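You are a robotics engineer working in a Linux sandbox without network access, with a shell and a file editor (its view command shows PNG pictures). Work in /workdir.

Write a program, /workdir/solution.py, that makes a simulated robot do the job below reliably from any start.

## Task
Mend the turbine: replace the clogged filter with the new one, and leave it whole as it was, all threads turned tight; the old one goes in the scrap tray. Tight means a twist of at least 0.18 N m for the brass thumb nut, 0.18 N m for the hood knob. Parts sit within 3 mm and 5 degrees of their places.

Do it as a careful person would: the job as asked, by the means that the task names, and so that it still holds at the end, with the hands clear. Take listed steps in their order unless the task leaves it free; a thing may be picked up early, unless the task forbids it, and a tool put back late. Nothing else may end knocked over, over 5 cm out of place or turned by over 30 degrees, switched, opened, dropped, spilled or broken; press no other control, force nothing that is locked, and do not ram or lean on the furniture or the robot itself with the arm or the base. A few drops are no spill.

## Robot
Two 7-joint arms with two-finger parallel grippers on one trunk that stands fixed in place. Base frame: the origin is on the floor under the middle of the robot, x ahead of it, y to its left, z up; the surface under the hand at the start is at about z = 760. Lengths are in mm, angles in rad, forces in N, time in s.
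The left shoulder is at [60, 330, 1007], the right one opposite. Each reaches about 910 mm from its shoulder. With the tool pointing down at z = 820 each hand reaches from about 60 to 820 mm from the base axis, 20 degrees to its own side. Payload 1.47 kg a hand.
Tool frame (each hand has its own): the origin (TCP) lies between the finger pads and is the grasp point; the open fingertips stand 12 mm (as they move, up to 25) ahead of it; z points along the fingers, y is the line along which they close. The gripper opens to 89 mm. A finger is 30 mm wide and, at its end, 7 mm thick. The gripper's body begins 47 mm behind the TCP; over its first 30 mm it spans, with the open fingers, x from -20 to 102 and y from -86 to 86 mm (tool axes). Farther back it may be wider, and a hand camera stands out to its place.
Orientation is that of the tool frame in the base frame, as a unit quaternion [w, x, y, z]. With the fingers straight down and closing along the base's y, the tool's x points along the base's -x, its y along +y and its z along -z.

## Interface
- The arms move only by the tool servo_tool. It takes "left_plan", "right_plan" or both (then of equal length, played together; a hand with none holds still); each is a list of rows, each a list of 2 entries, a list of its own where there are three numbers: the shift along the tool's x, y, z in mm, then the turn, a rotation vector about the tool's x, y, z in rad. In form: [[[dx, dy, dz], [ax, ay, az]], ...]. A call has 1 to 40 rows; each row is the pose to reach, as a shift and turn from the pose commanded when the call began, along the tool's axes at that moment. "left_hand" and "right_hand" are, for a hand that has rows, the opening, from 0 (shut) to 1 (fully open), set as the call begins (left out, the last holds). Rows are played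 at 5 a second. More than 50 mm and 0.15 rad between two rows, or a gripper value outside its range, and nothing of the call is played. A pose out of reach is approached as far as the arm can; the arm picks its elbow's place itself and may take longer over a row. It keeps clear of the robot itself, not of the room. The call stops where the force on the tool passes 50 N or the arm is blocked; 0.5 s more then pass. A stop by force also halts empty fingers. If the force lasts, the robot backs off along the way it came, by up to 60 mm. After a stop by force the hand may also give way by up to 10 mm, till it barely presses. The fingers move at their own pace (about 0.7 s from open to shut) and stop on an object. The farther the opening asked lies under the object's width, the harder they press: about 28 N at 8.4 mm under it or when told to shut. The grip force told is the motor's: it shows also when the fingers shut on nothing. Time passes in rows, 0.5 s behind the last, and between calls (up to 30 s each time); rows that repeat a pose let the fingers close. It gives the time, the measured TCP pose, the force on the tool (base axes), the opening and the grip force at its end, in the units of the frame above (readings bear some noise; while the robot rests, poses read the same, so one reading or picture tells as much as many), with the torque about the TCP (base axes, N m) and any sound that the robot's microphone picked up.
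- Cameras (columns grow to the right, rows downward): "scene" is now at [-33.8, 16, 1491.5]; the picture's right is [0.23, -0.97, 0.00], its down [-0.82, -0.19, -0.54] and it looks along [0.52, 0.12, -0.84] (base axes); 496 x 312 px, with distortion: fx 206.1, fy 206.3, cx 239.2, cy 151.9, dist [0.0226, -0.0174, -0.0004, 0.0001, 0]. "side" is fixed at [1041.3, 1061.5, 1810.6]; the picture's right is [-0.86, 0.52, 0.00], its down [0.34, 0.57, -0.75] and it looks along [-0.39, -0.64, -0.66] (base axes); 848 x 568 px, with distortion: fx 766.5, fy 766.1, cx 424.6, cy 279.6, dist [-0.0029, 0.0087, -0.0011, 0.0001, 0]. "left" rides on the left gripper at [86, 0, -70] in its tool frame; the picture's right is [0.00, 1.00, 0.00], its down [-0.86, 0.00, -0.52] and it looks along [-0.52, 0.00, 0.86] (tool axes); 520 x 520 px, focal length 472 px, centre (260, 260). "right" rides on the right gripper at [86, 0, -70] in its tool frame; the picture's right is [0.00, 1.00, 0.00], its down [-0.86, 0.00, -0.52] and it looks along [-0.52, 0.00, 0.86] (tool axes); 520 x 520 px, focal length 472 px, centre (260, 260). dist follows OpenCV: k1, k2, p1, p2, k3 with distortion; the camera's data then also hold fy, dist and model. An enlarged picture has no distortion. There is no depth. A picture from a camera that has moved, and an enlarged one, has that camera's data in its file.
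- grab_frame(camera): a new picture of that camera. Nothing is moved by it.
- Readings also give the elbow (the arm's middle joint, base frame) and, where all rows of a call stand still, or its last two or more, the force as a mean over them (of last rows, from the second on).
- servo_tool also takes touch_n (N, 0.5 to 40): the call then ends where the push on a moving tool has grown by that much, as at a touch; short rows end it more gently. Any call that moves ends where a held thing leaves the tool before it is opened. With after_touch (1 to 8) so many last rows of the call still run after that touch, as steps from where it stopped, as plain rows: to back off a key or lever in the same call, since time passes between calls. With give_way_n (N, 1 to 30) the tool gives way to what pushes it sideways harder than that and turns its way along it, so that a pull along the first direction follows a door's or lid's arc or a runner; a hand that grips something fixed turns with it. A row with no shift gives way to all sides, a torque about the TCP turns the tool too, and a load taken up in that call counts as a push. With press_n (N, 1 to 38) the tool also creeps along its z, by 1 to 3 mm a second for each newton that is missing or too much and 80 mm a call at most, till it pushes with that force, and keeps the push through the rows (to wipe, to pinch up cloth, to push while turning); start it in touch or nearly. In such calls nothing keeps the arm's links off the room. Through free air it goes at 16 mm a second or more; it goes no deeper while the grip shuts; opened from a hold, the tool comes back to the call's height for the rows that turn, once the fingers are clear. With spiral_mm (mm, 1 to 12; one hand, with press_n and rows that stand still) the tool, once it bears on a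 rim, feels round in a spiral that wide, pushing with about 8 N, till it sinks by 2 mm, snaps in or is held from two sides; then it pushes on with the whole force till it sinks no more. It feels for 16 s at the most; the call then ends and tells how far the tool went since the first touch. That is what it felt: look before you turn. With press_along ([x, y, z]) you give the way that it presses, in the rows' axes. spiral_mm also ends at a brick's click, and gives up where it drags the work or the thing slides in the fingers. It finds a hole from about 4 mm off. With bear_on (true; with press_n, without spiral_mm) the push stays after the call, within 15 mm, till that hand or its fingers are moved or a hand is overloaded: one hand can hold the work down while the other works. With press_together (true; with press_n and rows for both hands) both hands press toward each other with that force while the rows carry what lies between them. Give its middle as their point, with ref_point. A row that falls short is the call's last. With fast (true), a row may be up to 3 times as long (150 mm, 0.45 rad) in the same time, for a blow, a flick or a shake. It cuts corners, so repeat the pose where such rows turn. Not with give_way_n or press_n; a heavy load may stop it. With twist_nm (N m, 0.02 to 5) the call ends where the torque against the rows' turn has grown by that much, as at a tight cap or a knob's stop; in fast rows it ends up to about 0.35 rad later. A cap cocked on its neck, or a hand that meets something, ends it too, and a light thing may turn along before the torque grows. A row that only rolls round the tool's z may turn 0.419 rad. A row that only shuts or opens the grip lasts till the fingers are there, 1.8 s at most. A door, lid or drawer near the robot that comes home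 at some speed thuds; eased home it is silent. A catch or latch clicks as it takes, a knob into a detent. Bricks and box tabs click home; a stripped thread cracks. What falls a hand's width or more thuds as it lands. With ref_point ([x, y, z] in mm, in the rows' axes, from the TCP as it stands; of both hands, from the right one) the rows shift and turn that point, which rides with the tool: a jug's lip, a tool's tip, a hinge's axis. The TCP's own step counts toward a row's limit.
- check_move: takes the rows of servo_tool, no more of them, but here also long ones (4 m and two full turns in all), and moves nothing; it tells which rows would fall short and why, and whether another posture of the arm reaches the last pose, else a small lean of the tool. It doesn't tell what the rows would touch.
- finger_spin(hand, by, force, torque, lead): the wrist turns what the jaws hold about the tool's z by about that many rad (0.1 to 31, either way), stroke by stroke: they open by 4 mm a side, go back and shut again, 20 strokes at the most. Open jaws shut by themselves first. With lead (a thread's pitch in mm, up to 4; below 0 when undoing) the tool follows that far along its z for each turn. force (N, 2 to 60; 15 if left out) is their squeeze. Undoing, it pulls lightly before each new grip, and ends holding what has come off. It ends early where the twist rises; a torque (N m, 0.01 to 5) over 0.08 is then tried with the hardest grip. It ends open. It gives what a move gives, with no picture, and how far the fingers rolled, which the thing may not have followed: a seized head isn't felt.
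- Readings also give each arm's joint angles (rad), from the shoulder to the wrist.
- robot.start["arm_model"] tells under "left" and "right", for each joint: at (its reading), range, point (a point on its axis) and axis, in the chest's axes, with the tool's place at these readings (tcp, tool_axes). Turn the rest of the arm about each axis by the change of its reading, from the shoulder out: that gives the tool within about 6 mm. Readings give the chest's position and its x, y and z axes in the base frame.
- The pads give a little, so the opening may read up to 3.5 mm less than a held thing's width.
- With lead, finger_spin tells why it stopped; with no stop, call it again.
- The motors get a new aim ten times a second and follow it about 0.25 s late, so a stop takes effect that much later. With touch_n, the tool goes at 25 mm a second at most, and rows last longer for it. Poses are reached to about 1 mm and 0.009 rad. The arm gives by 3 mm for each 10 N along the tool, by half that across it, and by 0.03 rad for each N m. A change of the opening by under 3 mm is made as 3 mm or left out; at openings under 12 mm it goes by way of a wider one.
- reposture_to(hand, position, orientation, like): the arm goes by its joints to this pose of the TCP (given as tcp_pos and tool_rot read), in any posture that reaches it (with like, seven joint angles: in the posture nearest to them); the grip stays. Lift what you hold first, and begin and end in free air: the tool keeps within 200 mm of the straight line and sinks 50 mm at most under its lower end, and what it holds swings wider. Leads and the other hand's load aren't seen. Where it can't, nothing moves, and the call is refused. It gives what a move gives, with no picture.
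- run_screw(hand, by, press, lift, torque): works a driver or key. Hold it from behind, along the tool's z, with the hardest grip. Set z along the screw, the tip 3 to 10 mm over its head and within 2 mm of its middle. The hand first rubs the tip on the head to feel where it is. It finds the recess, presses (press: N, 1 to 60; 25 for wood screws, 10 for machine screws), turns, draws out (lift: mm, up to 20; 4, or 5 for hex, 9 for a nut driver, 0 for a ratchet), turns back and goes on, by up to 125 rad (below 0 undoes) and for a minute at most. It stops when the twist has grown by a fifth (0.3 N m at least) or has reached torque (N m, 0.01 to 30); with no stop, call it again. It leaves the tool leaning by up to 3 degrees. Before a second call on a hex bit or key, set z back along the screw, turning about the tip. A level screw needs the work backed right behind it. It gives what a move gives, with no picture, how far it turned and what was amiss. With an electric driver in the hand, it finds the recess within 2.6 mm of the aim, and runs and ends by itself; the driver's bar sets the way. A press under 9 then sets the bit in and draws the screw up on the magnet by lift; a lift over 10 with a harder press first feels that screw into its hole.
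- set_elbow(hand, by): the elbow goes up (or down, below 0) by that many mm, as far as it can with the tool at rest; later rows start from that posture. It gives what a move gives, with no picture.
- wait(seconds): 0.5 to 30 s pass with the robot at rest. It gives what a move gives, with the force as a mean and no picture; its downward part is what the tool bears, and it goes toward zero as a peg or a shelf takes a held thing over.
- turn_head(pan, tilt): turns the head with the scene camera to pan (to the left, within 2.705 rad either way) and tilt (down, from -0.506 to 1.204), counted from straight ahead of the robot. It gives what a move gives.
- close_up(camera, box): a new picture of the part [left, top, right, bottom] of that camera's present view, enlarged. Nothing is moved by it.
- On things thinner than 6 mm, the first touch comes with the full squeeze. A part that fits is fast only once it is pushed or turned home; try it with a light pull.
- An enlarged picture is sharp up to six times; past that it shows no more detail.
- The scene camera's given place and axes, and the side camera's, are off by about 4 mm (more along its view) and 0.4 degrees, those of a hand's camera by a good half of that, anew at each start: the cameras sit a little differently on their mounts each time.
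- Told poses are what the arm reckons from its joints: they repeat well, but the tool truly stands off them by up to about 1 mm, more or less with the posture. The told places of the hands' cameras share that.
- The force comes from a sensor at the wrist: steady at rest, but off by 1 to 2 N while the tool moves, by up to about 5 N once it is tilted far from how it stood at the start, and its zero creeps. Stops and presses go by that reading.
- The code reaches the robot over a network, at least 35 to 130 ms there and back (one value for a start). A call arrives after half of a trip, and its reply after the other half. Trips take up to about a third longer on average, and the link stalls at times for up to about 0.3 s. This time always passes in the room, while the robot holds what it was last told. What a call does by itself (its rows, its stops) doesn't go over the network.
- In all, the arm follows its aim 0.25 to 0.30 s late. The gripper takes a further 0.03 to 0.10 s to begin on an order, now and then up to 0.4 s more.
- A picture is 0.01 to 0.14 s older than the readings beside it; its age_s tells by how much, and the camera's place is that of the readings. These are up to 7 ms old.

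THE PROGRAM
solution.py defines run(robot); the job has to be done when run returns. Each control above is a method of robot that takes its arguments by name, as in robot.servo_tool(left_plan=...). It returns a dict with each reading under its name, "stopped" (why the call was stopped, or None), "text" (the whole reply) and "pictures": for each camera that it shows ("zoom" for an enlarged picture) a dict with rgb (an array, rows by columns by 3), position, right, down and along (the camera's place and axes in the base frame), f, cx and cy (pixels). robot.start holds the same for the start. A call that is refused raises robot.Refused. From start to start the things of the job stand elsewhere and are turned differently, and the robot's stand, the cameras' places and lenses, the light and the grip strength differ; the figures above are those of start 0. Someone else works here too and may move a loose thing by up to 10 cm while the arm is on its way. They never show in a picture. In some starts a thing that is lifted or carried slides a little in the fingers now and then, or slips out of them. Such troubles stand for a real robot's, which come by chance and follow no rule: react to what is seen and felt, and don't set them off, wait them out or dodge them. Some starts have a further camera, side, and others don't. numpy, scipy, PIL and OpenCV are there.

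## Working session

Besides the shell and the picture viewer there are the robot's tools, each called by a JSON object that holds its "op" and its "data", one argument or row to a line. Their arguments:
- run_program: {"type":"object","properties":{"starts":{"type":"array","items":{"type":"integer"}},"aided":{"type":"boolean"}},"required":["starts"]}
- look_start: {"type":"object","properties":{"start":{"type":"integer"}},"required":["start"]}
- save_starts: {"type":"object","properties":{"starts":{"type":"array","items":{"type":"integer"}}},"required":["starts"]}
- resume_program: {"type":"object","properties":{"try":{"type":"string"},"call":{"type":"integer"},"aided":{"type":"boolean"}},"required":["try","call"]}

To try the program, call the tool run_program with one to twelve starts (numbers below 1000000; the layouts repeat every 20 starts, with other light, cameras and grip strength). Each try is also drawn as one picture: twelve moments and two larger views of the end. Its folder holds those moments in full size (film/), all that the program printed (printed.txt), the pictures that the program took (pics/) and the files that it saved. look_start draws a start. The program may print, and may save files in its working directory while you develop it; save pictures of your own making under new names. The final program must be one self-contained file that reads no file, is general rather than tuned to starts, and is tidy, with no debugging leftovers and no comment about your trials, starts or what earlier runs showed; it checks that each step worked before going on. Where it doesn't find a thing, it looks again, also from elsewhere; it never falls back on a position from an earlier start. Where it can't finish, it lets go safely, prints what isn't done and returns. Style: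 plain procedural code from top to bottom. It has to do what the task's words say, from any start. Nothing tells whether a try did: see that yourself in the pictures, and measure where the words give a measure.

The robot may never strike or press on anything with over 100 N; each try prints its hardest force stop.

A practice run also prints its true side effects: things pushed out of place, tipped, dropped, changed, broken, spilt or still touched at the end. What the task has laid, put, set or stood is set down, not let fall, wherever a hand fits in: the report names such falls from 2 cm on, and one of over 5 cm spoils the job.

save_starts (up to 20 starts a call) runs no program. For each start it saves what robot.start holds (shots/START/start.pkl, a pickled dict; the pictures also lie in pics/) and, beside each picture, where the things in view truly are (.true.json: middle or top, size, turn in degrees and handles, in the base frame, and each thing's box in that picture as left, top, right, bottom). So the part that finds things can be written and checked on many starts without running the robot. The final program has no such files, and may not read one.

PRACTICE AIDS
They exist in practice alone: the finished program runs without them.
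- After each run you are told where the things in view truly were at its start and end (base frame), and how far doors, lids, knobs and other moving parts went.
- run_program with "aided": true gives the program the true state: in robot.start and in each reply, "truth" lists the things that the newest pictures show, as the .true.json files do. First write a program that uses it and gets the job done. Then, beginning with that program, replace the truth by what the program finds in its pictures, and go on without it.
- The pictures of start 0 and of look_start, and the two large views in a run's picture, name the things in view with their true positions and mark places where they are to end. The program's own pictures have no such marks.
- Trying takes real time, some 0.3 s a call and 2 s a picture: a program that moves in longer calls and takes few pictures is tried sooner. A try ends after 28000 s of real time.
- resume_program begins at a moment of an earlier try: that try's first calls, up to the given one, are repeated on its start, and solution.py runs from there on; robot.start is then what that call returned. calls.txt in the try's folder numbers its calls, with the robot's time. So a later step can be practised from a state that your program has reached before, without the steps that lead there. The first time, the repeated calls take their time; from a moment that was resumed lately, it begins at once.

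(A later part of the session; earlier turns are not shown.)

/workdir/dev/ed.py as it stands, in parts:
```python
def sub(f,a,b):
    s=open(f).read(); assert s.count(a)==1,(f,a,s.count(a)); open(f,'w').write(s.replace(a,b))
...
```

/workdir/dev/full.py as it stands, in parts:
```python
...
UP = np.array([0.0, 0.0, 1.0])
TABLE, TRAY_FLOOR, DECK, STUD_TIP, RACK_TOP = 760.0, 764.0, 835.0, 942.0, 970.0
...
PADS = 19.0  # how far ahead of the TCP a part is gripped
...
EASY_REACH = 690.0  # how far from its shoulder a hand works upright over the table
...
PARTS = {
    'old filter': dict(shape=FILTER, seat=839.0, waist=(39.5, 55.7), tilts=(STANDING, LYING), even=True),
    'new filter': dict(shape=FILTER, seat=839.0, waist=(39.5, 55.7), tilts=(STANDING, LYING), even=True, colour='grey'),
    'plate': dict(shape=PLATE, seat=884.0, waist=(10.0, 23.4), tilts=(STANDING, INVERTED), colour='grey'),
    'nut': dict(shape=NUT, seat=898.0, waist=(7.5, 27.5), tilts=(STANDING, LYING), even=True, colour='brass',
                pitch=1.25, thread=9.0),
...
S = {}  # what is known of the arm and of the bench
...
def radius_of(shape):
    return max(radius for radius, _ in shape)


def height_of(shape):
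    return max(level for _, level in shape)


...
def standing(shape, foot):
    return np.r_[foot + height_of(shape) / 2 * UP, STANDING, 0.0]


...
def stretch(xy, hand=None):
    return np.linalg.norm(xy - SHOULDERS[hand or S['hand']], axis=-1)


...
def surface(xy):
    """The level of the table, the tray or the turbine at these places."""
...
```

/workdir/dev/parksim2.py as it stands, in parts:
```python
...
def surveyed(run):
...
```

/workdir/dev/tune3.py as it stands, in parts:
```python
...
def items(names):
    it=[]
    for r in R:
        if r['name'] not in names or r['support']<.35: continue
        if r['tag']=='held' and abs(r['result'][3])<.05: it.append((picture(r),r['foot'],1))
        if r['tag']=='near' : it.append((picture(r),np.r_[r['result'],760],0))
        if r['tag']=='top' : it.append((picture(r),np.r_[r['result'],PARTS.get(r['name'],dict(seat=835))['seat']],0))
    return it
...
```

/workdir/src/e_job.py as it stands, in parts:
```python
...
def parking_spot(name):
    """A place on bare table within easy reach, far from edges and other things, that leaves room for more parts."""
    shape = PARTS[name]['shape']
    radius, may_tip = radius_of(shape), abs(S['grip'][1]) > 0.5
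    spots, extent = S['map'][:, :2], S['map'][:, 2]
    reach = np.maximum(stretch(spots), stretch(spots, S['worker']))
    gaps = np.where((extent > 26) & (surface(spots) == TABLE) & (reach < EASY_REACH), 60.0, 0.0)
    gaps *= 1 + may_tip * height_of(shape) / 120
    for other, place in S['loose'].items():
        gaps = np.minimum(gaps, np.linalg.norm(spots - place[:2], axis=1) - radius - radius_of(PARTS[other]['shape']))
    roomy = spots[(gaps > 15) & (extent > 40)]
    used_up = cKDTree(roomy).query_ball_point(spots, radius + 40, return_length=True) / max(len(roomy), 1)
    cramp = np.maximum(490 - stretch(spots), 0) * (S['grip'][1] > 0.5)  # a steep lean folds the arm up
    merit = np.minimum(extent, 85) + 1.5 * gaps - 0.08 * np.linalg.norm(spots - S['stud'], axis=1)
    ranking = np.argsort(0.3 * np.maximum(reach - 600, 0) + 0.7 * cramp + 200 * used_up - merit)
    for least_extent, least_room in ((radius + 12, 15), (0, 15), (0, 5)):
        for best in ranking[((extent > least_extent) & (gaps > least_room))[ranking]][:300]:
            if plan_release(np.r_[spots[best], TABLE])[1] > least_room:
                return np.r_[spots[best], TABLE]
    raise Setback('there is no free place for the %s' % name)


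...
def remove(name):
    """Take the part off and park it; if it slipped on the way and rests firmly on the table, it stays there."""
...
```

```bash
cd /workdir; cat dev/parkmc.py; echo ------; cat dev/parksim2.py; echo -----; cat dev/build.sh; echo ----; cat dev/ed.py
```

```text
from parksim2 import *
import copy, multiprocessing as mp
def variant(K,stages,R=55):
    def parking_spot(name):
        shape = PARTS[name]['shape']
        radius, may_tip = radius_of(shape), abs(S['grip'][1]) > 0.5
        spots, extent = S['map'][:, :2], S['map'][:, 2]
        reach = np.maximum(stretch(spots), stretch(spots, S['worker']))
        gaps = np.where((surface(spots) == TABLE) & (reach < EASY_REACH), 60.0, 0.0)
        for other, place in S['loose'].items():
            gaps = np.minimum(gaps, np.linalg.norm(spots - place[:2], axis=1) - radius - radius_of(PARTS[other]['shape']))
        merit = np.minimum(extent, 85) + 1.5 * gaps - 0.08 * np.linalg.norm(spots - S['stud'], axis=1)
        if K:
            roomy = spots[(gaps > 15) & (extent > 40)]
            if len(roomy): merit -= K*cKDTree(roomy).query_ball_point(spots, radius + R, return_length=True)/len(roomy)
        ranking = np.argsort(0.3 * np.maximum(reach - 600, 0) - merit)
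        for margin,least_room in stages:
            for best in ranking[((gaps > least_room)&(extent>radius+margin))[ranking]][:300]:
                if plan_release(np.r_[spots[best], TABLE])[1] > least_room:
                    return np.r_[spots[best], TABLE]
        raise Setback('')
    return parking_spot
ST=[(12,15),(0,15),(0,5),(-8,5)]
V={'src':full.parking_spot}
runs=['067_start224','059_start204','063_start5084','055_start184','054_start164','066_start218','065_start5098','055_start198','054_start178']
def job(a):
    run,target,seed=a; surveyed('/workdir/runs/'+run); rng=np.random.default_rng(seed)
    shift=(np.array(target)-S['stud'] if target else np.array([0.,-4]))+rng.uniform(-7,7,2)
    for p in (S['tray'],S['leaflet'],S['map'],S['loose']['new filter'],S['stud']): p[...,:2]+=shift
    S['racks']+=shift[0]; S['map'][:,2]-=rng.uniform(0,4)
    S['worker']=S['hand']='right' if stretch(S['stud'],'right')<max(635,stretch(S['stud'],'left')) else 'left'
    base=copy.deepcopy(dict(S)); res={}
    for k,f in V.items():
        S.update(copy.deepcopy(base)); full.parking_spot=f; out=simulate()
        if 'FAIL' in out[-2] and k=='w200': print(out)
        res[k]=-1 if 'FAIL' in out[-2] else min(float(x.split('/')[0]) for x in out[-1].split()[2:])
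    return res
if __name__=='__main__':
  with mp.Pool() as pool:
    for target in (None,(625,20),(625,70),(625,120),(575,20)):
        R=pool.map(job,[(r,target,s) for r in runs for s in range(12 if target is None else 2)])
        print(target,{k:'fail %d, <8 %d, <14 %d of %d'%(sum(r[k]<0 for r in R),sum(r[k]<8 for r in R),sum(r[k]<14 for r in R),len(R)) for k in V},flush=True)
------
from rec import *
import re
full.note=lambda *a: None
def surveyed(run):
    cache='/tmp/surv_'+os.path.basename(run)+'.pkl'
    fs=sorted(f for f in glob.glob(run+'/pics/0[01]?_zoom.png'))[:6]
    if len(fs)<6 or not fs[5].endswith('012_zoom.png'): return False
    S.clear(); S.update(loose={},stack=['old filter','plate','nut','hood','knob'],blocked=[],held=None)
    pics=[load(f) for f in fs]
    if os.path.exists(cache): S.update(pickle.load(open(cache,'rb'))); full.head_picture=lambda pts: pics[5]; map_bare_table()
    else:
        it=iter(pics); full.head_picture=lambda pts: next(it); full.turn_head=lambda *a: None
        survey(); pickle.dump(S,open(cache,'wb'))
    S['worker']=S['hand']='right' if stretch(S['stud'],'right')<max(635,stretch(S['stud'],'left')) else 'left'
    return pics[5]
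def simulate(show=True):
    out=[]
    for n in ('knob','hood','nut','plate'):
        part=PARTS[n]; level,S['width']=part['waist']; S['held']=n; S['stack'].remove(n)
        S['grip']=((PADS+level-height_of(part['shape'])/2)*UP,0.0)
        try: spot=full.parking_spot(n)
        except Setback as e: out.append('FAIL '+n); break
        out.append('%s %s r%.0f'%(n,spot[:2].astype(int),plan_release(spot)[1])); S['loose'][n]=standing(part['shape'],spot)
    S['held']=None
    out.append('| rooms '+' '.join('%.0f/%.2f'%(plan_grip(n,S['loose'][n])[1],S['grip'][1]) for n in S['loose']))
    return out
def drawn(text,k=.6):
    im=np.zeros((440,1000,3),np.uint8); P=lambda xy:(int(450-xy[1]),int(720-xy[0]))
    for x,y,e in S['map']: cv2.circle(im,P((x,y)),5,(int(min(e,80)*3),)*3 if e<40 else (0,int(min(e,80)*3),0),-1)
    for p in obstacles(): cv2.circle(im,P(p),2,(0,120,255),-1)
    cv2.circle(im,P(SHOULDERS[S['hand']]),690,(255,100,0),2); cv2.putText(im,text,(5,40),0,1.3,(0,255,0),2)
    return cv2.resize(im,None,fx=k,fy=k,interpolation=cv2.INTER_AREA)
if __name__=='__main__':
    ims=[]
    for pat in sys.argv[1:]:
      for run in sorted(glob.glob('/workdir/runs/'+pat)):
        if not surveyed(run): continue
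        print(os.path.basename(run),S['hand'][0],'edge',round(S['edge']),*simulate()); ims.append(drawn(run[-9:]))
    sheet(ims[:12],3)
-----
#!/bin/bash
cd /workdir; cat src/[a-e]_*.py > dev/full.py
if [ "$1" = final ]; then sed '/^#DEV-BEGIN/,/^#DEV-END/d; /#DEV$/d' dev/full.py > solution.py; else cp dev/full.py solution.py; fi
python3 -m py_compile solution.py && wc -l solution.py
----

def sub(f,a,b):
    s=open(f).read(); assert s.count(a)==1,(f,a,s.count(a)); open(f,'w').write(s.replace(a,b))
def swap(f,name,new):
    s=open(f).read(); i=s.index('def '+name+'('); j=s.find('\n\n\n',i); j=len(s) if j<0 else j
    open(f,'w').write(s[:i]+new.strip('\n')+(s[j:] or '\n'))
A,B,C,D,E=('/workdir/src/'+n for n in('a_head.py','b_see.py','c_arm.py','d_find.py','e_job.py'))
```

```bash
cd /workdir/dev; cat > /tmp/cnt.py <<'EOF'
import sys; sys.path.insert(0,'/workdir/dev')
from parksim2 import *
for pat in ['066_*','067_*','059_start204','063_start5084','055_start184','054_start164','065_start5098','055_start198','054_start178']:
  for run in sorted(glob.glob('/workdir/runs/'+pat)):
    if not surveyed(run): continue
    spots, extent = S['map'][:, :2], S['map'][:, 2]
    cnts=[]
    for n in ('knob','hood','nut','plate'):
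        part=PARTS[n]; level,S['width']=part['waist']; S['held']=n; S['stack'].remove(n)
        S['grip']=((PADS+level-height_of(part['shape'])/2)*UP,0.0)
        radius=radius_of(part['shape'])
        reach = np.maximum(stretch(spots), stretch(spots, S['worker']))
        gaps = np.where((extent > 26) & (surface(spots) == TABLE) & (reach < EASY_REACH), 60.0, 0.0)
        for other, place in S['loose'].items():
            gaps = np.minimum(gaps, np.linalg.norm(spots - place[:2], axis=1) - radius - radius_of(PARTS[other]['shape']))
        cnts.append(int(((gaps > 15) & (extent > 40)).sum()))
        try: spot=full.parking_spot(n)
        except Setback: break
        S['loose'][n]=standing(part['shape'],spot)
    print(os.path.basename(run),S['hand'],cnts,flush=True)
EOF
python3 /tmp/cnt.py
```

```text
066_start212 right [834, 756, 772, 681]
066_start213 right [845, 768, 779, 683]
066_start214 right [753, 676, 696, 602]
066_start215 right [590, 505, 527, 434]
066_start216 right [683, 598, 619, 526]
066_start217 right [806, 721, 741, 647]
066_start218 left [83, 81, 57, 45]
066_start219 right [783, 706, 717, 623]
066_start220 right [842, 765, 777, 682]
066_start221 right [811, 735, 746, 658]
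066_start222 right [828, 751, 761, 672]
066_start223 right [728, 651, 666, 572]
067_start224 left [49, 40, 37, 21]
067_start225 right [804, 727, 744, 654]
067_start227 right [686, 664, 645, 574]
067_start228 right [817, 739, 753, 658]
067_start229 right [808, 727, 743, 654]
067_start230 right [809, 732, 686, 624]
067_start231 right [742, 715, 648, 565]
067_start232 right [838, 762, 772, 681]
067_start233 right [846, 768, 783, 687]
067_start234 right [789, 703, 726, 631]
067_start235 right [602, 579, 511, 434]
059_start204 left [62, 56, 32, 21]
063_start5084 left [76, 61, 37, 24]
055_start184 left [63, 54, 31, 16]
054_start164 left [67, 55, 32, 18]
065_start5098 left [91, 83, 54, 41]
055_start198 left [99, 91, 63, 59]
054_start178 left [84, 82, 59, 47]
```

```bash
cd /workdir/dev; python3 - <<'EOF'
from ed import *
sub(E,"""    used_up = cKDTree(roomy).query_ball_point(spots, radius + 40, return_length=True) / max(len(roomy), 1)
""","""    used_up = cKDTree(roomy).query_ball_point(spots, radius + 40, return_length=True) / max(len(roomy), 1)
    used_up *= len(roomy) < 250  # it counts only where room is scarce
""")
EOF
./build.sh final; cd /workdir/dev; python3 parksim2.py '066_start21[2-8]' '067_start22[4-9]'; python3 parkmc.py
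```

```text
1390 solution.py
066_start212 r edge 351 knob [ 502 -316] r48 hood [ 586 -400] r25 nut [ 442 -388] r37 plate [ 490 -484] r29 | rooms 26/0.00 23/0.00 25/0.00 37/0.00 29/0.00
066_start213 r edge 309 knob [ 401 -255] r52 hood [ 521 -267] r28 nut [ 437 -339] r27 plate [ 521 -399] r30 | rooms 8/-0.15 26/0.00 28/0.00 27/0.00 30/0.00
066_start214 r edge 348 knob [ 439 -354] r45 hood [ 559 -366] r25 nut [ 475 -438] r27 plate [ 559 -498] r29 | rooms 26/0.00 25/0.00 25/0.00 27/0.00 29/0.00
066_start215 r edge 457 knob [ 549 -405] r44 hood [ 645 -465] r32 nut [ 549 -525] r29 plate [ 513 -201] r28 | rooms 26/0.00 26/0.00 32/0.00 29/0.00 28/0.00
066_start216 r edge 453 knob [ 541 -356] r45 hood [ 661 -368] r33 nut [ 577 -440] r27 plate [ 613 -536] r47 | rooms 32/0.00 25/0.00 33/0.00 27/0.00 47/0.00
066_start217 r edge 361 knob [ 452 -359] r45 hood [ 572 -383] r27 nut [ 476 -455] r25 plate [ 416 -155] r30 | rooms 13/-0.15 27/0.00 27/0.00 25/0.00 30/0.00
066_start218 l edge 406 knob [437 121] r20 hood [461   1] r33 nut [ 545 -155] r25 plate [ 449 -239] r29 | rooms 31/0.00 20/0.00 33/0.00 25/0.00 29/0.00
067_start224 l edge 408 knob [444 -29] r28 hood [468 186] r26 nut [ 456 -233] r30 plate [480 -77] r19 | rooms 14/0.00 17/0.00 26/0.00 30/0.00 19/0.00
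067_start225 r edge 308 knob [ 455 -365] r48 hood [ 539 -449] r25 nut [ 395 -437] r33 plate [ 443 -533] r28 | rooms 31/0.00 23/0.00 25/0.00 33/0.00 28/0.00
067_start227 r edge 354 knob [ 445 -415] r45 hood [ 565 -439] r33 nut [ 469 -511] r24 plate [409  40] r18 | rooms 31/0.00 26/0.00 33/0.00 24/0.00 18/0.00
067_start228 r edge 353 knob [ 445 -312] r47 hood [ 565 -324] r34 nut [ 481 -396] r25 plate [ 565 -456] r39 | rooms 26/0.00 26/0.00 34/0.00 25/0.00 39/0.00
067_start229 r edge 359 knob [ 454 -317] r47 hood [ 574 -341] r36 nut [ 478 -413] r24 plate [ 418 -125] r26 | rooms 29/0.00 27/0.00 36/0.00 24/0.00 26/0.00
None {'src': 'fail 0, <8 0, <14 7 of 108'}
(625, 20) {'src': 'fail 5, <8 7, <14 12 of 18'}
(625, 70) {'src': 'fail 0, <8 0, <14 4 of 18'}
(625, 120) {'src': 'fail 0, <8 0, <14 2 of 18'}
(575, 20) {'src': 'fail 0, <8 0, <14 0 of 18'}
```

```bash
cd /workdir; sed -n 1,140p solution.py
```

```text
"""Mend the spray turbine: swap its clogged filter for the new one.

One hand takes the stack apart (knob, hood, nut, plate, filter), parks the parts on bare table, stands the old
filter in the scrap tray and builds the stack up again on the new filter. Things are found by fitting their
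outlines to the edges in a picture. A part that slips or is moved is looked for, stood up and taken again.
Lengths are in mm, angles in rad, places in the base frame.
"""
from itertools import product

import cv2
import numpy as np
from scipy.ndimage import distance_transform_edt, label
from scipy.optimize import least_squares
from scipy.sparse import csr_matrix
from scipy.sparse.csgraph import dijkstra
from scipy.spatial import cKDTree
from scipy.spatial.transform import Rotation

UP = np.array([0.0, 0.0, 1.0])
TABLE, TRAY_FLOOR, DECK, STUD_TIP, RACK_TOP = 760.0, 764.0, 835.0, 942.0, 970.0
SHOULDERS = {'left': np.array([60.0, 330.0]), 'right': np.array([60.0, -330.0])}
CAMERA = np.array([86.0, 0.0, -70.0])  # this and the next two in the tool's axes
FINGERTIPS = np.array([(-15, 0, 25), (15, 0, 25)])
BODY = np.array([(-20, 0, -28), (-36, 0, -47), (-53, 0, -75), (103, 0, -47)])  # corners that come lowest in a lean
PADS = 19.0  # how far ahead of the TCP a part is gripped
FULL_OPENING = 89.0
HOVER = 18.0  # how high a part is carried over the table
LEANS = (-1.35, 0.75)  # how far the tool may lean, camera up and camera down
EASY_REACH = 690.0  # how far from its shoulder a hand works upright over the table
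PLAIN_POSTURE = [0.0, -0.2, 0.0, 1.7, 0.0, 1.6, 0.0]  # joint angles with the elbow up and the wrist untwisted
TWIST = 0.3  # N m, well over the 0.18 that counts as tight

# Turned shapes as corners (radius, level), from the underside round the outside to the top.
FILTER = [(16, 0), (27.55, 0), (27.85, 1.2), (27.85, 41.6), (27.85, 44.3), (27.55, 45), (16.4, 45), (16, 43.2)]
PLATE = [(4.5, 0), (27.75, 0), (27.75, 3), (11.9, 3), (11.9, 12.5), (11.4, 14), (4.5, 14)]
NUT = [(5.28, 0), (13.6, 0), (13.6, 12.8), (5.28, 12.8)]
HOOD = [(4.3, 80.5), (34.8, 80.5), (35.8, 0), (37.5, 0), (37.05, 84.15), (19.8, 84.15), (19.8, 96.65), (18.95, 99),
        (3.62, 99)]
KNOB = [(3.6, 0), (14.6, 0), (14.45, 13.9), (10.95, 17), (0, 17)]
STUD_END = [(0, -8), (3, -8), (3, -1), (2, 0), (0, 0)]
HOOD_AND_KNOB = HOOD[:-1] + [(radius, level + 99) for radius, level in KNOB[1:]]

# seat: level of the foot when fitted; waist: how high over its foot it is gripped, and its width there;
# tilts: the ways it can come to rest; even: it looks the same either way up; thread: the length of its thread.
STANDING, LYING, PROPPED, INVERTED = 0.0, np.pi / 2, 2.47, np.pi
PARTS = {
    'old filter': dict(shape=FILTER, seat=839.0, waist=(39.5, 55.7), tilts=(STANDING, LYING), even=True),
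    'new filter': dict(shape=FILTER, seat=839.0, waist=(39.5, 55.7), tilts=(STANDING, LYING), even=True, colour='grey'),
    'plate': dict(shape=PLATE, seat=884.0, waist=(10.0, 23.4), tilts=(STANDING, INVERTED), colour='grey'),
    'nut': dict(shape=NUT, seat=898.0, waist=(7.5, 27.5), tilts=(STANDING, LYING), even=True, colour='brass',
                pitch=1.25, thread=9.0),
    'hood': dict(shape=HOOD, seat=835.0, waist=(91.0, 39.6), tilts=(STANDING, LYING, INVERTED, PROPPED), colour='grey'),
    'knob': dict(shape=KNOB, seat=934.0, waist=(8.0, 29.3), tilts=(STANDING, LYING, INVERTED), colour='red',
                 pitch=1.0, thread=6.0),
}

# Straight edges of the other things, about their own middles.
CASE_EDGES = [(-59, -79, 834), (59, -79, 834), (59, 79, 834), (-59, 79, 834), (-59, -79, 834)]
TRAY_EDGES = [(-54, -49, 785), (54, -49, 785), (54, 49, 785), (-54, 49, 785), (-54, -49, 785)]
LEAFLET_EDGES = [(96, -210, 761), (-96, -210, 761), (52, -210, 1025), (52, 210, 1025), (-96, 210, 761),
                 (-96, -210, 761)]

S = {}  # what is known of the arm and of the bench


class Setback(Exception):
    """A step did not work as it should."""


# ---------------------------------------------------------------- shapes
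# The place of a part is (x, y, z of its middle, tilt of its axis, bearing toward which its top is tilted).

def radius_of(shape):
    return max(radius for radius, _ in shape)


def height_of(shape):
    return max(level for _, level in shape)


def size_of(shape):
    """How far a shape extends from its middle."""
    return np.hypot(radius_of(shape), height_of(shape) / 2)


def girth_of(shape):
    """The level and the width of a shape's widest stretch."""
    levels = [level for radius, level in shape if radius > radius_of(shape) - 0.6]
    return (min(levels) + max(levels)) / 2, 2 * radius_of(shape)


def rise_of(shape, tilt):
    """How high the middle of a tilted shape is over its lowest point."""
    middle = height_of(shape) / 2
    return np.max([radius * abs(np.sin(tilt)) + (middle - level) * np.cos(tilt) for radius, level in shape], 0)


def axis_of(place):
    tilt, bearing = place[..., 3], place[..., 4]
    return np.stack([np.sin(tilt) * np.cos(bearing), np.sin(tilt) * np.sin(bearing), np.cos(tilt)], -1)


def standing(shape, foot):
    return np.r_[foot + height_of(shape) / 2 * UP, STANDING, 0.0]


def around(xy, radius, *levels):
    """Points on level circles."""
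    angles = np.arange(24) * np.pi / 12
    return np.array([[xy[0] + radius * np.cos(a), xy[1] + radius * np.sin(a), z] for a in angles for z in levels])


def shell(shape, place):
    """Points on the rims of a turned shape and on its widest wall."""
    wall = [(radius_of(shape), level) for level in np.arange(15, 2 * girth_of(shape)[0], 15)]
    rims = np.vstack([around((0, 0), radius, level) for radius, level in shape + wall])
    return place[:3] + Rotation.from_euler('yz', place[3:]).apply(rims - height_of(shape) / 2 * UP)


def grid(centre, span, step):
    axes = [c + s * np.arange(-np.ceil(w / s), np.ceil(w / s) + 1) for c, w, s in np.broadcast(centre, span, step)]
    return np.stack(np.meshgrid(*axes, indexing='ij'), -1).reshape(-1, len(axes))


def turned_outline(shape, feet, axes, eye, count=36):
    """Rims and flanks of a turned shape at many places: points, tangents, and which of them the eye sees."""
    corners = np.array(shape, float)
    bore = max(corners[0, 0], corners[-1, 0])
    sides = np.roll(corners, -1, 0) - corners
    axes = np.broadcast_to(axes, feet.shape)
    high = ((eye - feet) * axes).sum(1, keepdims=True)
    toward = eye - feet - high * axes
    far = np.linalg.norm(toward, axis=1, keepdims=True) + 1e-6
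    curves = []
    for (radius, level), after, before in zip(corners, sides, np.roll(sides, 1, 0)):
        angle = (np.arange(count) + 0.5) * 2 * np.pi / count
        faces = [side[1] * (far * np.cos(angle) - radius) > side[0] * (high - level) for side in (after, before)]
        if radius <= bore:
            seen = faces[0 if level == corners[0, 1] else 1] & (radius > 0)
        elif before[0] * after[1] > before[1] * after[0]:
```

```bash
cd /workdir; sed -n '/^def parking_spot/,$p' solution.py
```

```text
def parking_spot(name):
    """A place on bare table within easy reach, far from edges and other things, that leaves room for more parts."""
    shape = PARTS[name]['shape']
    radius, may_tip = radius_of(shape), abs(S['grip'][1]) > 0.5
    spots, extent = S['map'][:, :2], S['map'][:, 2]
    reach = np.maximum(stretch(spots), stretch(spots, S['worker']))
    gaps = np.where((extent > 26) & (surface(spots) == TABLE) & (reach < EASY_REACH), 60.0, 0.0)
    gaps *= 1 + may_tip * height_of(shape) / 120
    for other, place in S['loose'].items():
        gaps = np.minimum(gaps, np.linalg.norm(spots - place[:2], axis=1) - radius - radius_of(PARTS[other]['shape']))
    roomy = spots[(gaps > 15) & (extent > 40)]
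    used_up = cKDTree(roomy).query_ball_point(spots, radius + 40, return_length=True) / max(len(roomy), 1)
    used_up *= len(roomy) < 250  # it counts only where room is scarce
    cramp = np.maximum(490 - stretch(spots), 0) * (S['grip'][1] > 0.5)  # a steep lean folds the arm up
    merit = np.minimum(extent, 85) + 1.5 * gaps - 0.08 * np.linalg.norm(spots - S['stud'], axis=1)
    ranking = np.argsort(0.3 * np.maximum(reach - 600, 0) + 0.7 * cramp + 200 * used_up - merit)
    for least_extent, least_room in ((radius + 12, 15), (0, 15), (0, 5)):
        for best in ranking[((extent > least_extent) & (gaps > least_room))[ranking]][:300]:
            if plan_release(np.r_[spots[best], TABLE])[1] > least_room:
                return np.r_[spots[best], TABLE]
    raise Setback('there is no free place for the %s' % name)


def set_down(spot):
    """Stand the held part on this spot, feeling for the surface."""
    name = S['held']
    pose = plan_release(spot)[0]
    carry(raised(pose, HOVER))
    gauge_held()
    pose = pose_for(spot, pose[3])
    if move(np.r_[pose[:2], S['pose'][2], pose[3:]]):
        feel_to(pose[2] - min(15, lowest(pose, BODY) - spot[2] - 3))
    if np.linalg.norm((S['pose'] - pose)[:3]) > 12:
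        S['blocked'].append(pose)
        S['map'][np.linalg.norm(S['map'][:, :2] - spot[:2], axis=1) < 60, 2] = 0
        raise Setback('the %s did not come to stand' % name)
    S['loose'][name] = held_place(S['pose'])
    let_go()


def within_grasp(name):
    return search(name) and plan_grip(name, S['loose'][name])[1] > 1.5


def grasp(name):
    pose = plan_grip(name, S['loose'][name])[0]
    set_fingers(S['width'] + 14)
    travel(raised(pose, 20))
    move(pose, step=3.0, touch_n=4.0)
    if np.linalg.norm((S['pose'] - pose)[:3]) > 4:
        S['blocked'].append(pose)
        raise Setback('the fingers did not get round the %s' % name)
    close_on(name)
    del S['loose'][name]
    move(raised(S['pose'], HOVER), step=10.0)


def pick_up(name):
    """Take a part that rests on the bench; one that the working hand cannot get at is first moved by the other."""
    if not within_grasp(name):
        change_hand('left' if S['worker'] == 'right' else 'right')
        if not within_grasp(name):
            S['vain searches'] += 1
            raise Setback('neither hand can find and reach the %s' % name)
        grasp(name)
        set_down(parking_spot(name))
        change_hand(S['worker'])
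        if not within_grasp(name):
            raise Setback('the %s is still out of reach' % name)
    grasp(name)


def comes_up():
    """Pull lightly on the held part; True if it follows, else the pull is taken off again."""
    start, level = S['pose'], measured()[2]
    if move(raised(start, 10.0), step=1.0, settle=1, touch_n=5.0) and measured()[2] > level + 4:
        return True
    move(start)
    return False


def unscrew(name):
    """Break the held part loose, run it up its thread, and end holding it free."""
    pitch = PARTS[name]['pitch']
    S['held'] = None
    spin(-3, pitch, 0.45)
    for _ in range(10):
        ended = spin(-31, pitch, 0.08)
        if 'come off' in ended:
            close_on(name)
        elif ended:
            # Where it catches, it is eased back and then turned on under a light pull.
            move(stud_pose(S['pose'][2]))
            close_on(name)
            move(turned(S['pose'], -1.1), twist_nm=0.15)
            move(raised(S['pose'], 1.5))
            move(turned(raised(S['pose'], 0.7), 2.6), twist_nm=0.45)
        if ended and comes_up():
            return
        S['held'] = None
    raise Setback('the %s does not come off its thread' % name)


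def lift_off_stud(name):
    if feel_to(S['pose'][2] + STUD_TIP + 12 - held_foot(S['pose']), force=10.0, step=4.0):
        raise Setback('the %s does not lift off the stud' % name)
    S['stack'].remove(name)


def take_off(name, place):
    """Take the top part off the stud, righting it if it hangs askew and unscrewing it if it is on a thread."""
    shape, seated = PARTS[name]['shape'], is_seated(name, place)
    pose = plan_stud_grip(name, seat_of(name) if seated else place)
    set_fingers(S['width'] + 14)
    move(pose - np.r_[max(20.0, STUD_TIP + 35 - pose[2]) * attitude(pose)[:, 2], 0, 0, 0])
    move(pose, step=3.0, touch_n=4.0)
    if np.linalg.norm((S['pose'] - pose)[:3]) > 3.5:
        raise Setback('the fingers did not get round the %s' % name)
    close_on(name)
    if place[3] and not seated:
        foot = place[2] - height_of(shape) / 2 + 8 + radius_of(shape) * np.sin(place[3])
        move(raised(pose, 5.0), pose_for(np.r_[S['stud'], foot], pose[3]), step=2.0, touch_n=10.0)
    if 'pitch' in PARTS[name] and (seated or not comes_up()):
        unscrew(name)
    lift_off_stud(name)


def get_hold(name):
    """Take the part from the stud or from the bench, wherever it is."""
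    if name in S['stack']:
        sight_stud()
        place = sight_on_stud(name)
        if place is not None:
            notice_moves(name)
            return take_off(name, place)
        S['stack'].remove(name)
        S['loose'][name] = standing(PARTS[name]['shape'], np.r_[S['stud'], DECK])
    notice_moves(name)
    pick_up(name)


def put_on(name):
    """Lower the held part over the stud, down to its seat or to the start of its thread."""
    part = PARTS[name]
    bearing = heading(S['stud']) + 2.4 * ('pitch' in part)
    rest = np.r_[S['stud'], part['seat'] + part.get('thread', 0.0)]
    carry(raised(pose_for(rest, bearing), STUD_TIP + 16 - rest[2]))
    pic = hand_picture()
    case, support = fit_straight(pic, CASE_EDGES, [*S['stud'], S['case turn']], 30, 0.1)
    if support < 0.22 or np.linalg.norm(case[:2] - S['stud']) > 8:
        raise Setback('the turbine is no longer where it stood')
    if not gauge_held():
        raise Setback('the %s sits askew in the fingers' % name)
    pose = pose_for(rest, bearing)
    if not move(raised(pose, STUD_TIP + 5 - rest[2]), step=4.0, settle=1):
        raise Setback('the arm fell short of the stud')
    S['stack'].append(name)
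    for _ in range(3):
        touched = feel_to(pose[2] - 16)
        if not touched:
            raise Setback('the %s met no seat' % name)
        if S['pose'][2] < pose[2] + 2.0:
            return
        move(S['pose'], press_n=8.0, spiral_mm=3.0)
        move(raised(S['pose'], 1.5))
    raise Setback('the %s does not go down the stud' % name)


def screw_tight(name):
    """Start the held part on its thread, and turn it until the twist is reached."""
    part, bearing = PARTS[name], S['pose'][3]
    spot = np.r_[S['stud'], part['seat']]
    offset = S['pose'] - pose_for(spot, bearing)
    move(*[pose_for(spot, bearing - turn) + offset for turn in np.linspace(0.12, 4.8, 40)], press_n=4.0, twist_nm=0.25)
    if comes_up():
        if part.get('even') and offset[2] < part['thread'] / 2:  # it slid past the thread, so it is upside down
            S['grip'] = (S['grip'][0], np.pi)
        raise Setback('the %s did not catch its thread' % name)
    S['held'] = None
    set_fingers(S['width'] + 12)
    hold, to_go = part['seat'] + part['waist'][0] + PADS, part['thread'] - part['pitch']
    for _ in range(5):
        move(stud_pose(hold + max(to_go, 0), np.pi / 2))
        ended = spin(31, part['pitch'], TWIST)
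        if ended:
            break
        to_go -= abs(S['reading']['fingers rolled']) * part['pitch'] / (2 * np.pi)
    if 'torque asked' not in ended:
        raise Setback('the %s does not get tight' % name)
    spin(1.0, part['pitch'], TWIST + 0.05)  # snug it up, as a stop in mid-stroke can come a little early


# ---------------------------------------------------------------- the job

def find(name):
    """Look the bench over, choose the hand, and sight the turbine with it."""
    for hand in SHOULDERS:
        park(hand)
    survey()
    S['worker'] = 'right' if stretch(S['stud'], 'right') < max(635, stretch(S['stud'], 'left')) else 'left'
    use_hand(S['worker'])
    if not calibrate():
        raise Setback('the hand camera did not see the %s well enough' % name)


def remove(name):
    """Take the part off and park it; if it slipped on the way and rests firmly on the table, it stays there."""
    if name in S['loose'] and search(name):
        if S['loose'][name][3] in (STANDING, INVERTED) and surface(S['loose'][name][:2]) == TABLE:
            return
    get_hold(name)
    set_down(parking_spot(name))


def hold_upright(name):
    """Take the part; one that lies askew in the fingers is first stood on the table and taken anew."""
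    get_hold(name)
    for _ in range(5):
        if abs(S['grip'][1]) < 0.2:
            return
        set_down(parking_spot(name))
        pick_up(name)
    raise Setback('the %s does not come upright' % name)


def sight_tray():
    """Bring the held part over the tray, and renew the tray's place."""
    for go, height, turn in [(carry, 40, 0.0)] + [(travel, 110, turn) for turn in (0.0, 0.0, 2.1, -2.1, 0.0)]:
        go(raised(pose_for(np.r_[S['tray'][:2], TRAY_FLOOR], heading(S['tray']) + turn), height))
        pic = hand_picture()
        tray, support = fit_straight(pic, TRAY_EDGES, S['tray'], 120, 0.8)
        if support > 0.3:
            moved, S['tray'] = np.linalg.norm((tray - S['tray'])[:2]), tray
            if moved < 15:
                return
    raise Setback('the scrap tray was not seen')


def in_tray(name, pic):
    place, support = fit_resting(pic, name, S['tray'], 25)
    return place[3] == STANDING and support > 0.52


def scrap(name):
    hold_upright(name)
    sight_tray()
    set_down(np.r_[S['tray'][:2], TRAY_FLOOR])
    if not in_tray(name, hand_picture()):
        raise Setback('the %s does not rest in the tray' % name)


def check(name):
    """See that the scrapped part is still in the tray; if not, put it back."""
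    park(S['hand'])
    if not in_tray(name, head_picture(around(S['tray'], 90, TABLE, TABLE + 60))):
        scrap(name)


def install(name):
    if name not in S['stack'] and not S['sighted']:
        if not sight_stud():
            raise Setback('the tip of the stud was not seen')
    S['sighted'] = False
    hold_upright(name)
    put_on(name)
    if 'pitch' in PARTS[name]:
        screw_tight(name)
    let_go()
    S['sighted'] = sight_stud()
    if not is_seated(name, sight_on_stud(name)):
        raise Setback('the %s is not in its seat' % name)


def put_away(name):
    """Stand on the bench what is still held, unless it is fast on the stud, and take the open fingers clear."""
    if S['held'] and name in S['stack'] and comes_up():
        lift_off_stud(name)
    if S['held'] and name not in S['stack']:
        set_down(parking_spot(name))
    else:
        let_go()


def put_down_here(name):
    """Lower what is still held until it meets something, and take the open fingers clear."""
    if S['held']:
        feel_to(S['pose'][2] + TABLE - 10 - held_foot(S['pose']))
        if name not in S['stack']:
            S['loose'][name] = held_place(S['pose'])
    let_go()


def worked(step, name):
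    try:
        step(name)
    except (Setback, S['robot'].Refused) as trouble:
        print('Setback:', trouble)
        return False
    return True


def free_hand(name):
    for way in (put_away, put_away, put_down_here):
        if worked(way, name):
            break
    worked(change_hand, S['worker'])
    if name in S['loose'] and np.linalg.norm(S['loose'][name][:2] - S['stud']) < radius_of(PARTS[name]['shape']) + 2:
        del S['loose'][name]  # it fell over the stud, so that is where to look first
        S['stack'].append(name)


def attempt(step, name):
    """Try a step up to six times, freeing the hand after each setback; True once it has worked."""
    S['vain searches'] = 0
    for _ in range(6):
        if worked(step, name):
            return True
        free_hand(name)
        if S['vain searches'] == 2:
            break
    return False


STEPS = [(find, 'turbine'), (remove, 'knob'), (remove, 'hood'), (remove, 'nut'), (remove, 'plate'),
         (scrap, 'old filter'), (install, 'new filter'), (install, 'plate'), (install, 'nut'), (install, 'hood'),
         (install, 'knob'), (check, 'old filter')]


def work(steps):
    for number, (step, name) in enumerate(steps):
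        if not attempt(step, name):
            print('Not done:', ', '.join('%s the %s' % (left.__name__, what) for left, what in steps[number:]))
            break
    else:
        print('Done.')
    attempt(park, S['hand'])


def run(robot):
    S.update(robot=robot, reading=robot.start, worker='right', held=None, width=0.0, sighted=False, mount=np.zeros(6),
             blocked=[], loose={}, stack=['old filter', 'plate', 'nut', 'hood', 'knob'])
    S['head shift'] = np.zeros(2)
    work(STEPS)
```

```bash
cd /workdir/dev; cat > /tmp/studs.py <<'EOF'
import sys; sys.path.insert(0,'/workdir/dev')
from parksim2 import *
for pat in ['066_*','067_*']:
  for run in sorted(glob.glob('/workdir/runs/'+pat)):
    if not surveyed(run): continue
    print(os.path.basename(run),int(run[-3:])%20,S['hand'],S['stud'].round(),round(float(stretch(S['stud'],'right'))),round(float(stretch(S['stud'],'left'))),round(S['edge']))
EOF
python3 /tmp/studs.py
```

```text
066_start212 12 right [521.  21.] 579 555 351
066_start213 13 right [479.  70.] 579 493 309
066_start214 14 right [518. -28.] 549 581 348
066_start215 15 right [625. -78.] 619 696 457
066_start216 16 right [617. -30.] 633 663 453
066_start217 17 right [530. -32.] 557 593 361
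066_start218 18 left [574. 124.] 686 554 406
066_start219 19 right [517.  64.] 603 529 354
066_start220 0 right [421.  73.] 541 443 245
066_start221 1 right [526.  66.] 611 535 349
066_start222 2 right [528.  63.] 611 539 359
066_start223 3 right [565. -74.] 566 647 399
067_start224 4 left [584.  61.] 654 589 408
067_start225 5 right [473. -26.] 513 546 308
067_start227 7 right [522. -87.] 522 622 354
067_start228 8 right [524.  16.] 579 560 353
067_start229 9 right [534.  13.] 585 570 359
067_start230 10 right [466. 112.] 600 461 295
067_start231 11 right [583. -29.] 603 634 408
067_start232 12 right [526.  24.] 585 557 350
067_start233 13 right [471.  71.] 574 486 301
067_start234 14 right [521. -37.] 546 589 351
067_start235 15 right [626. -78.] 619 698 456
```

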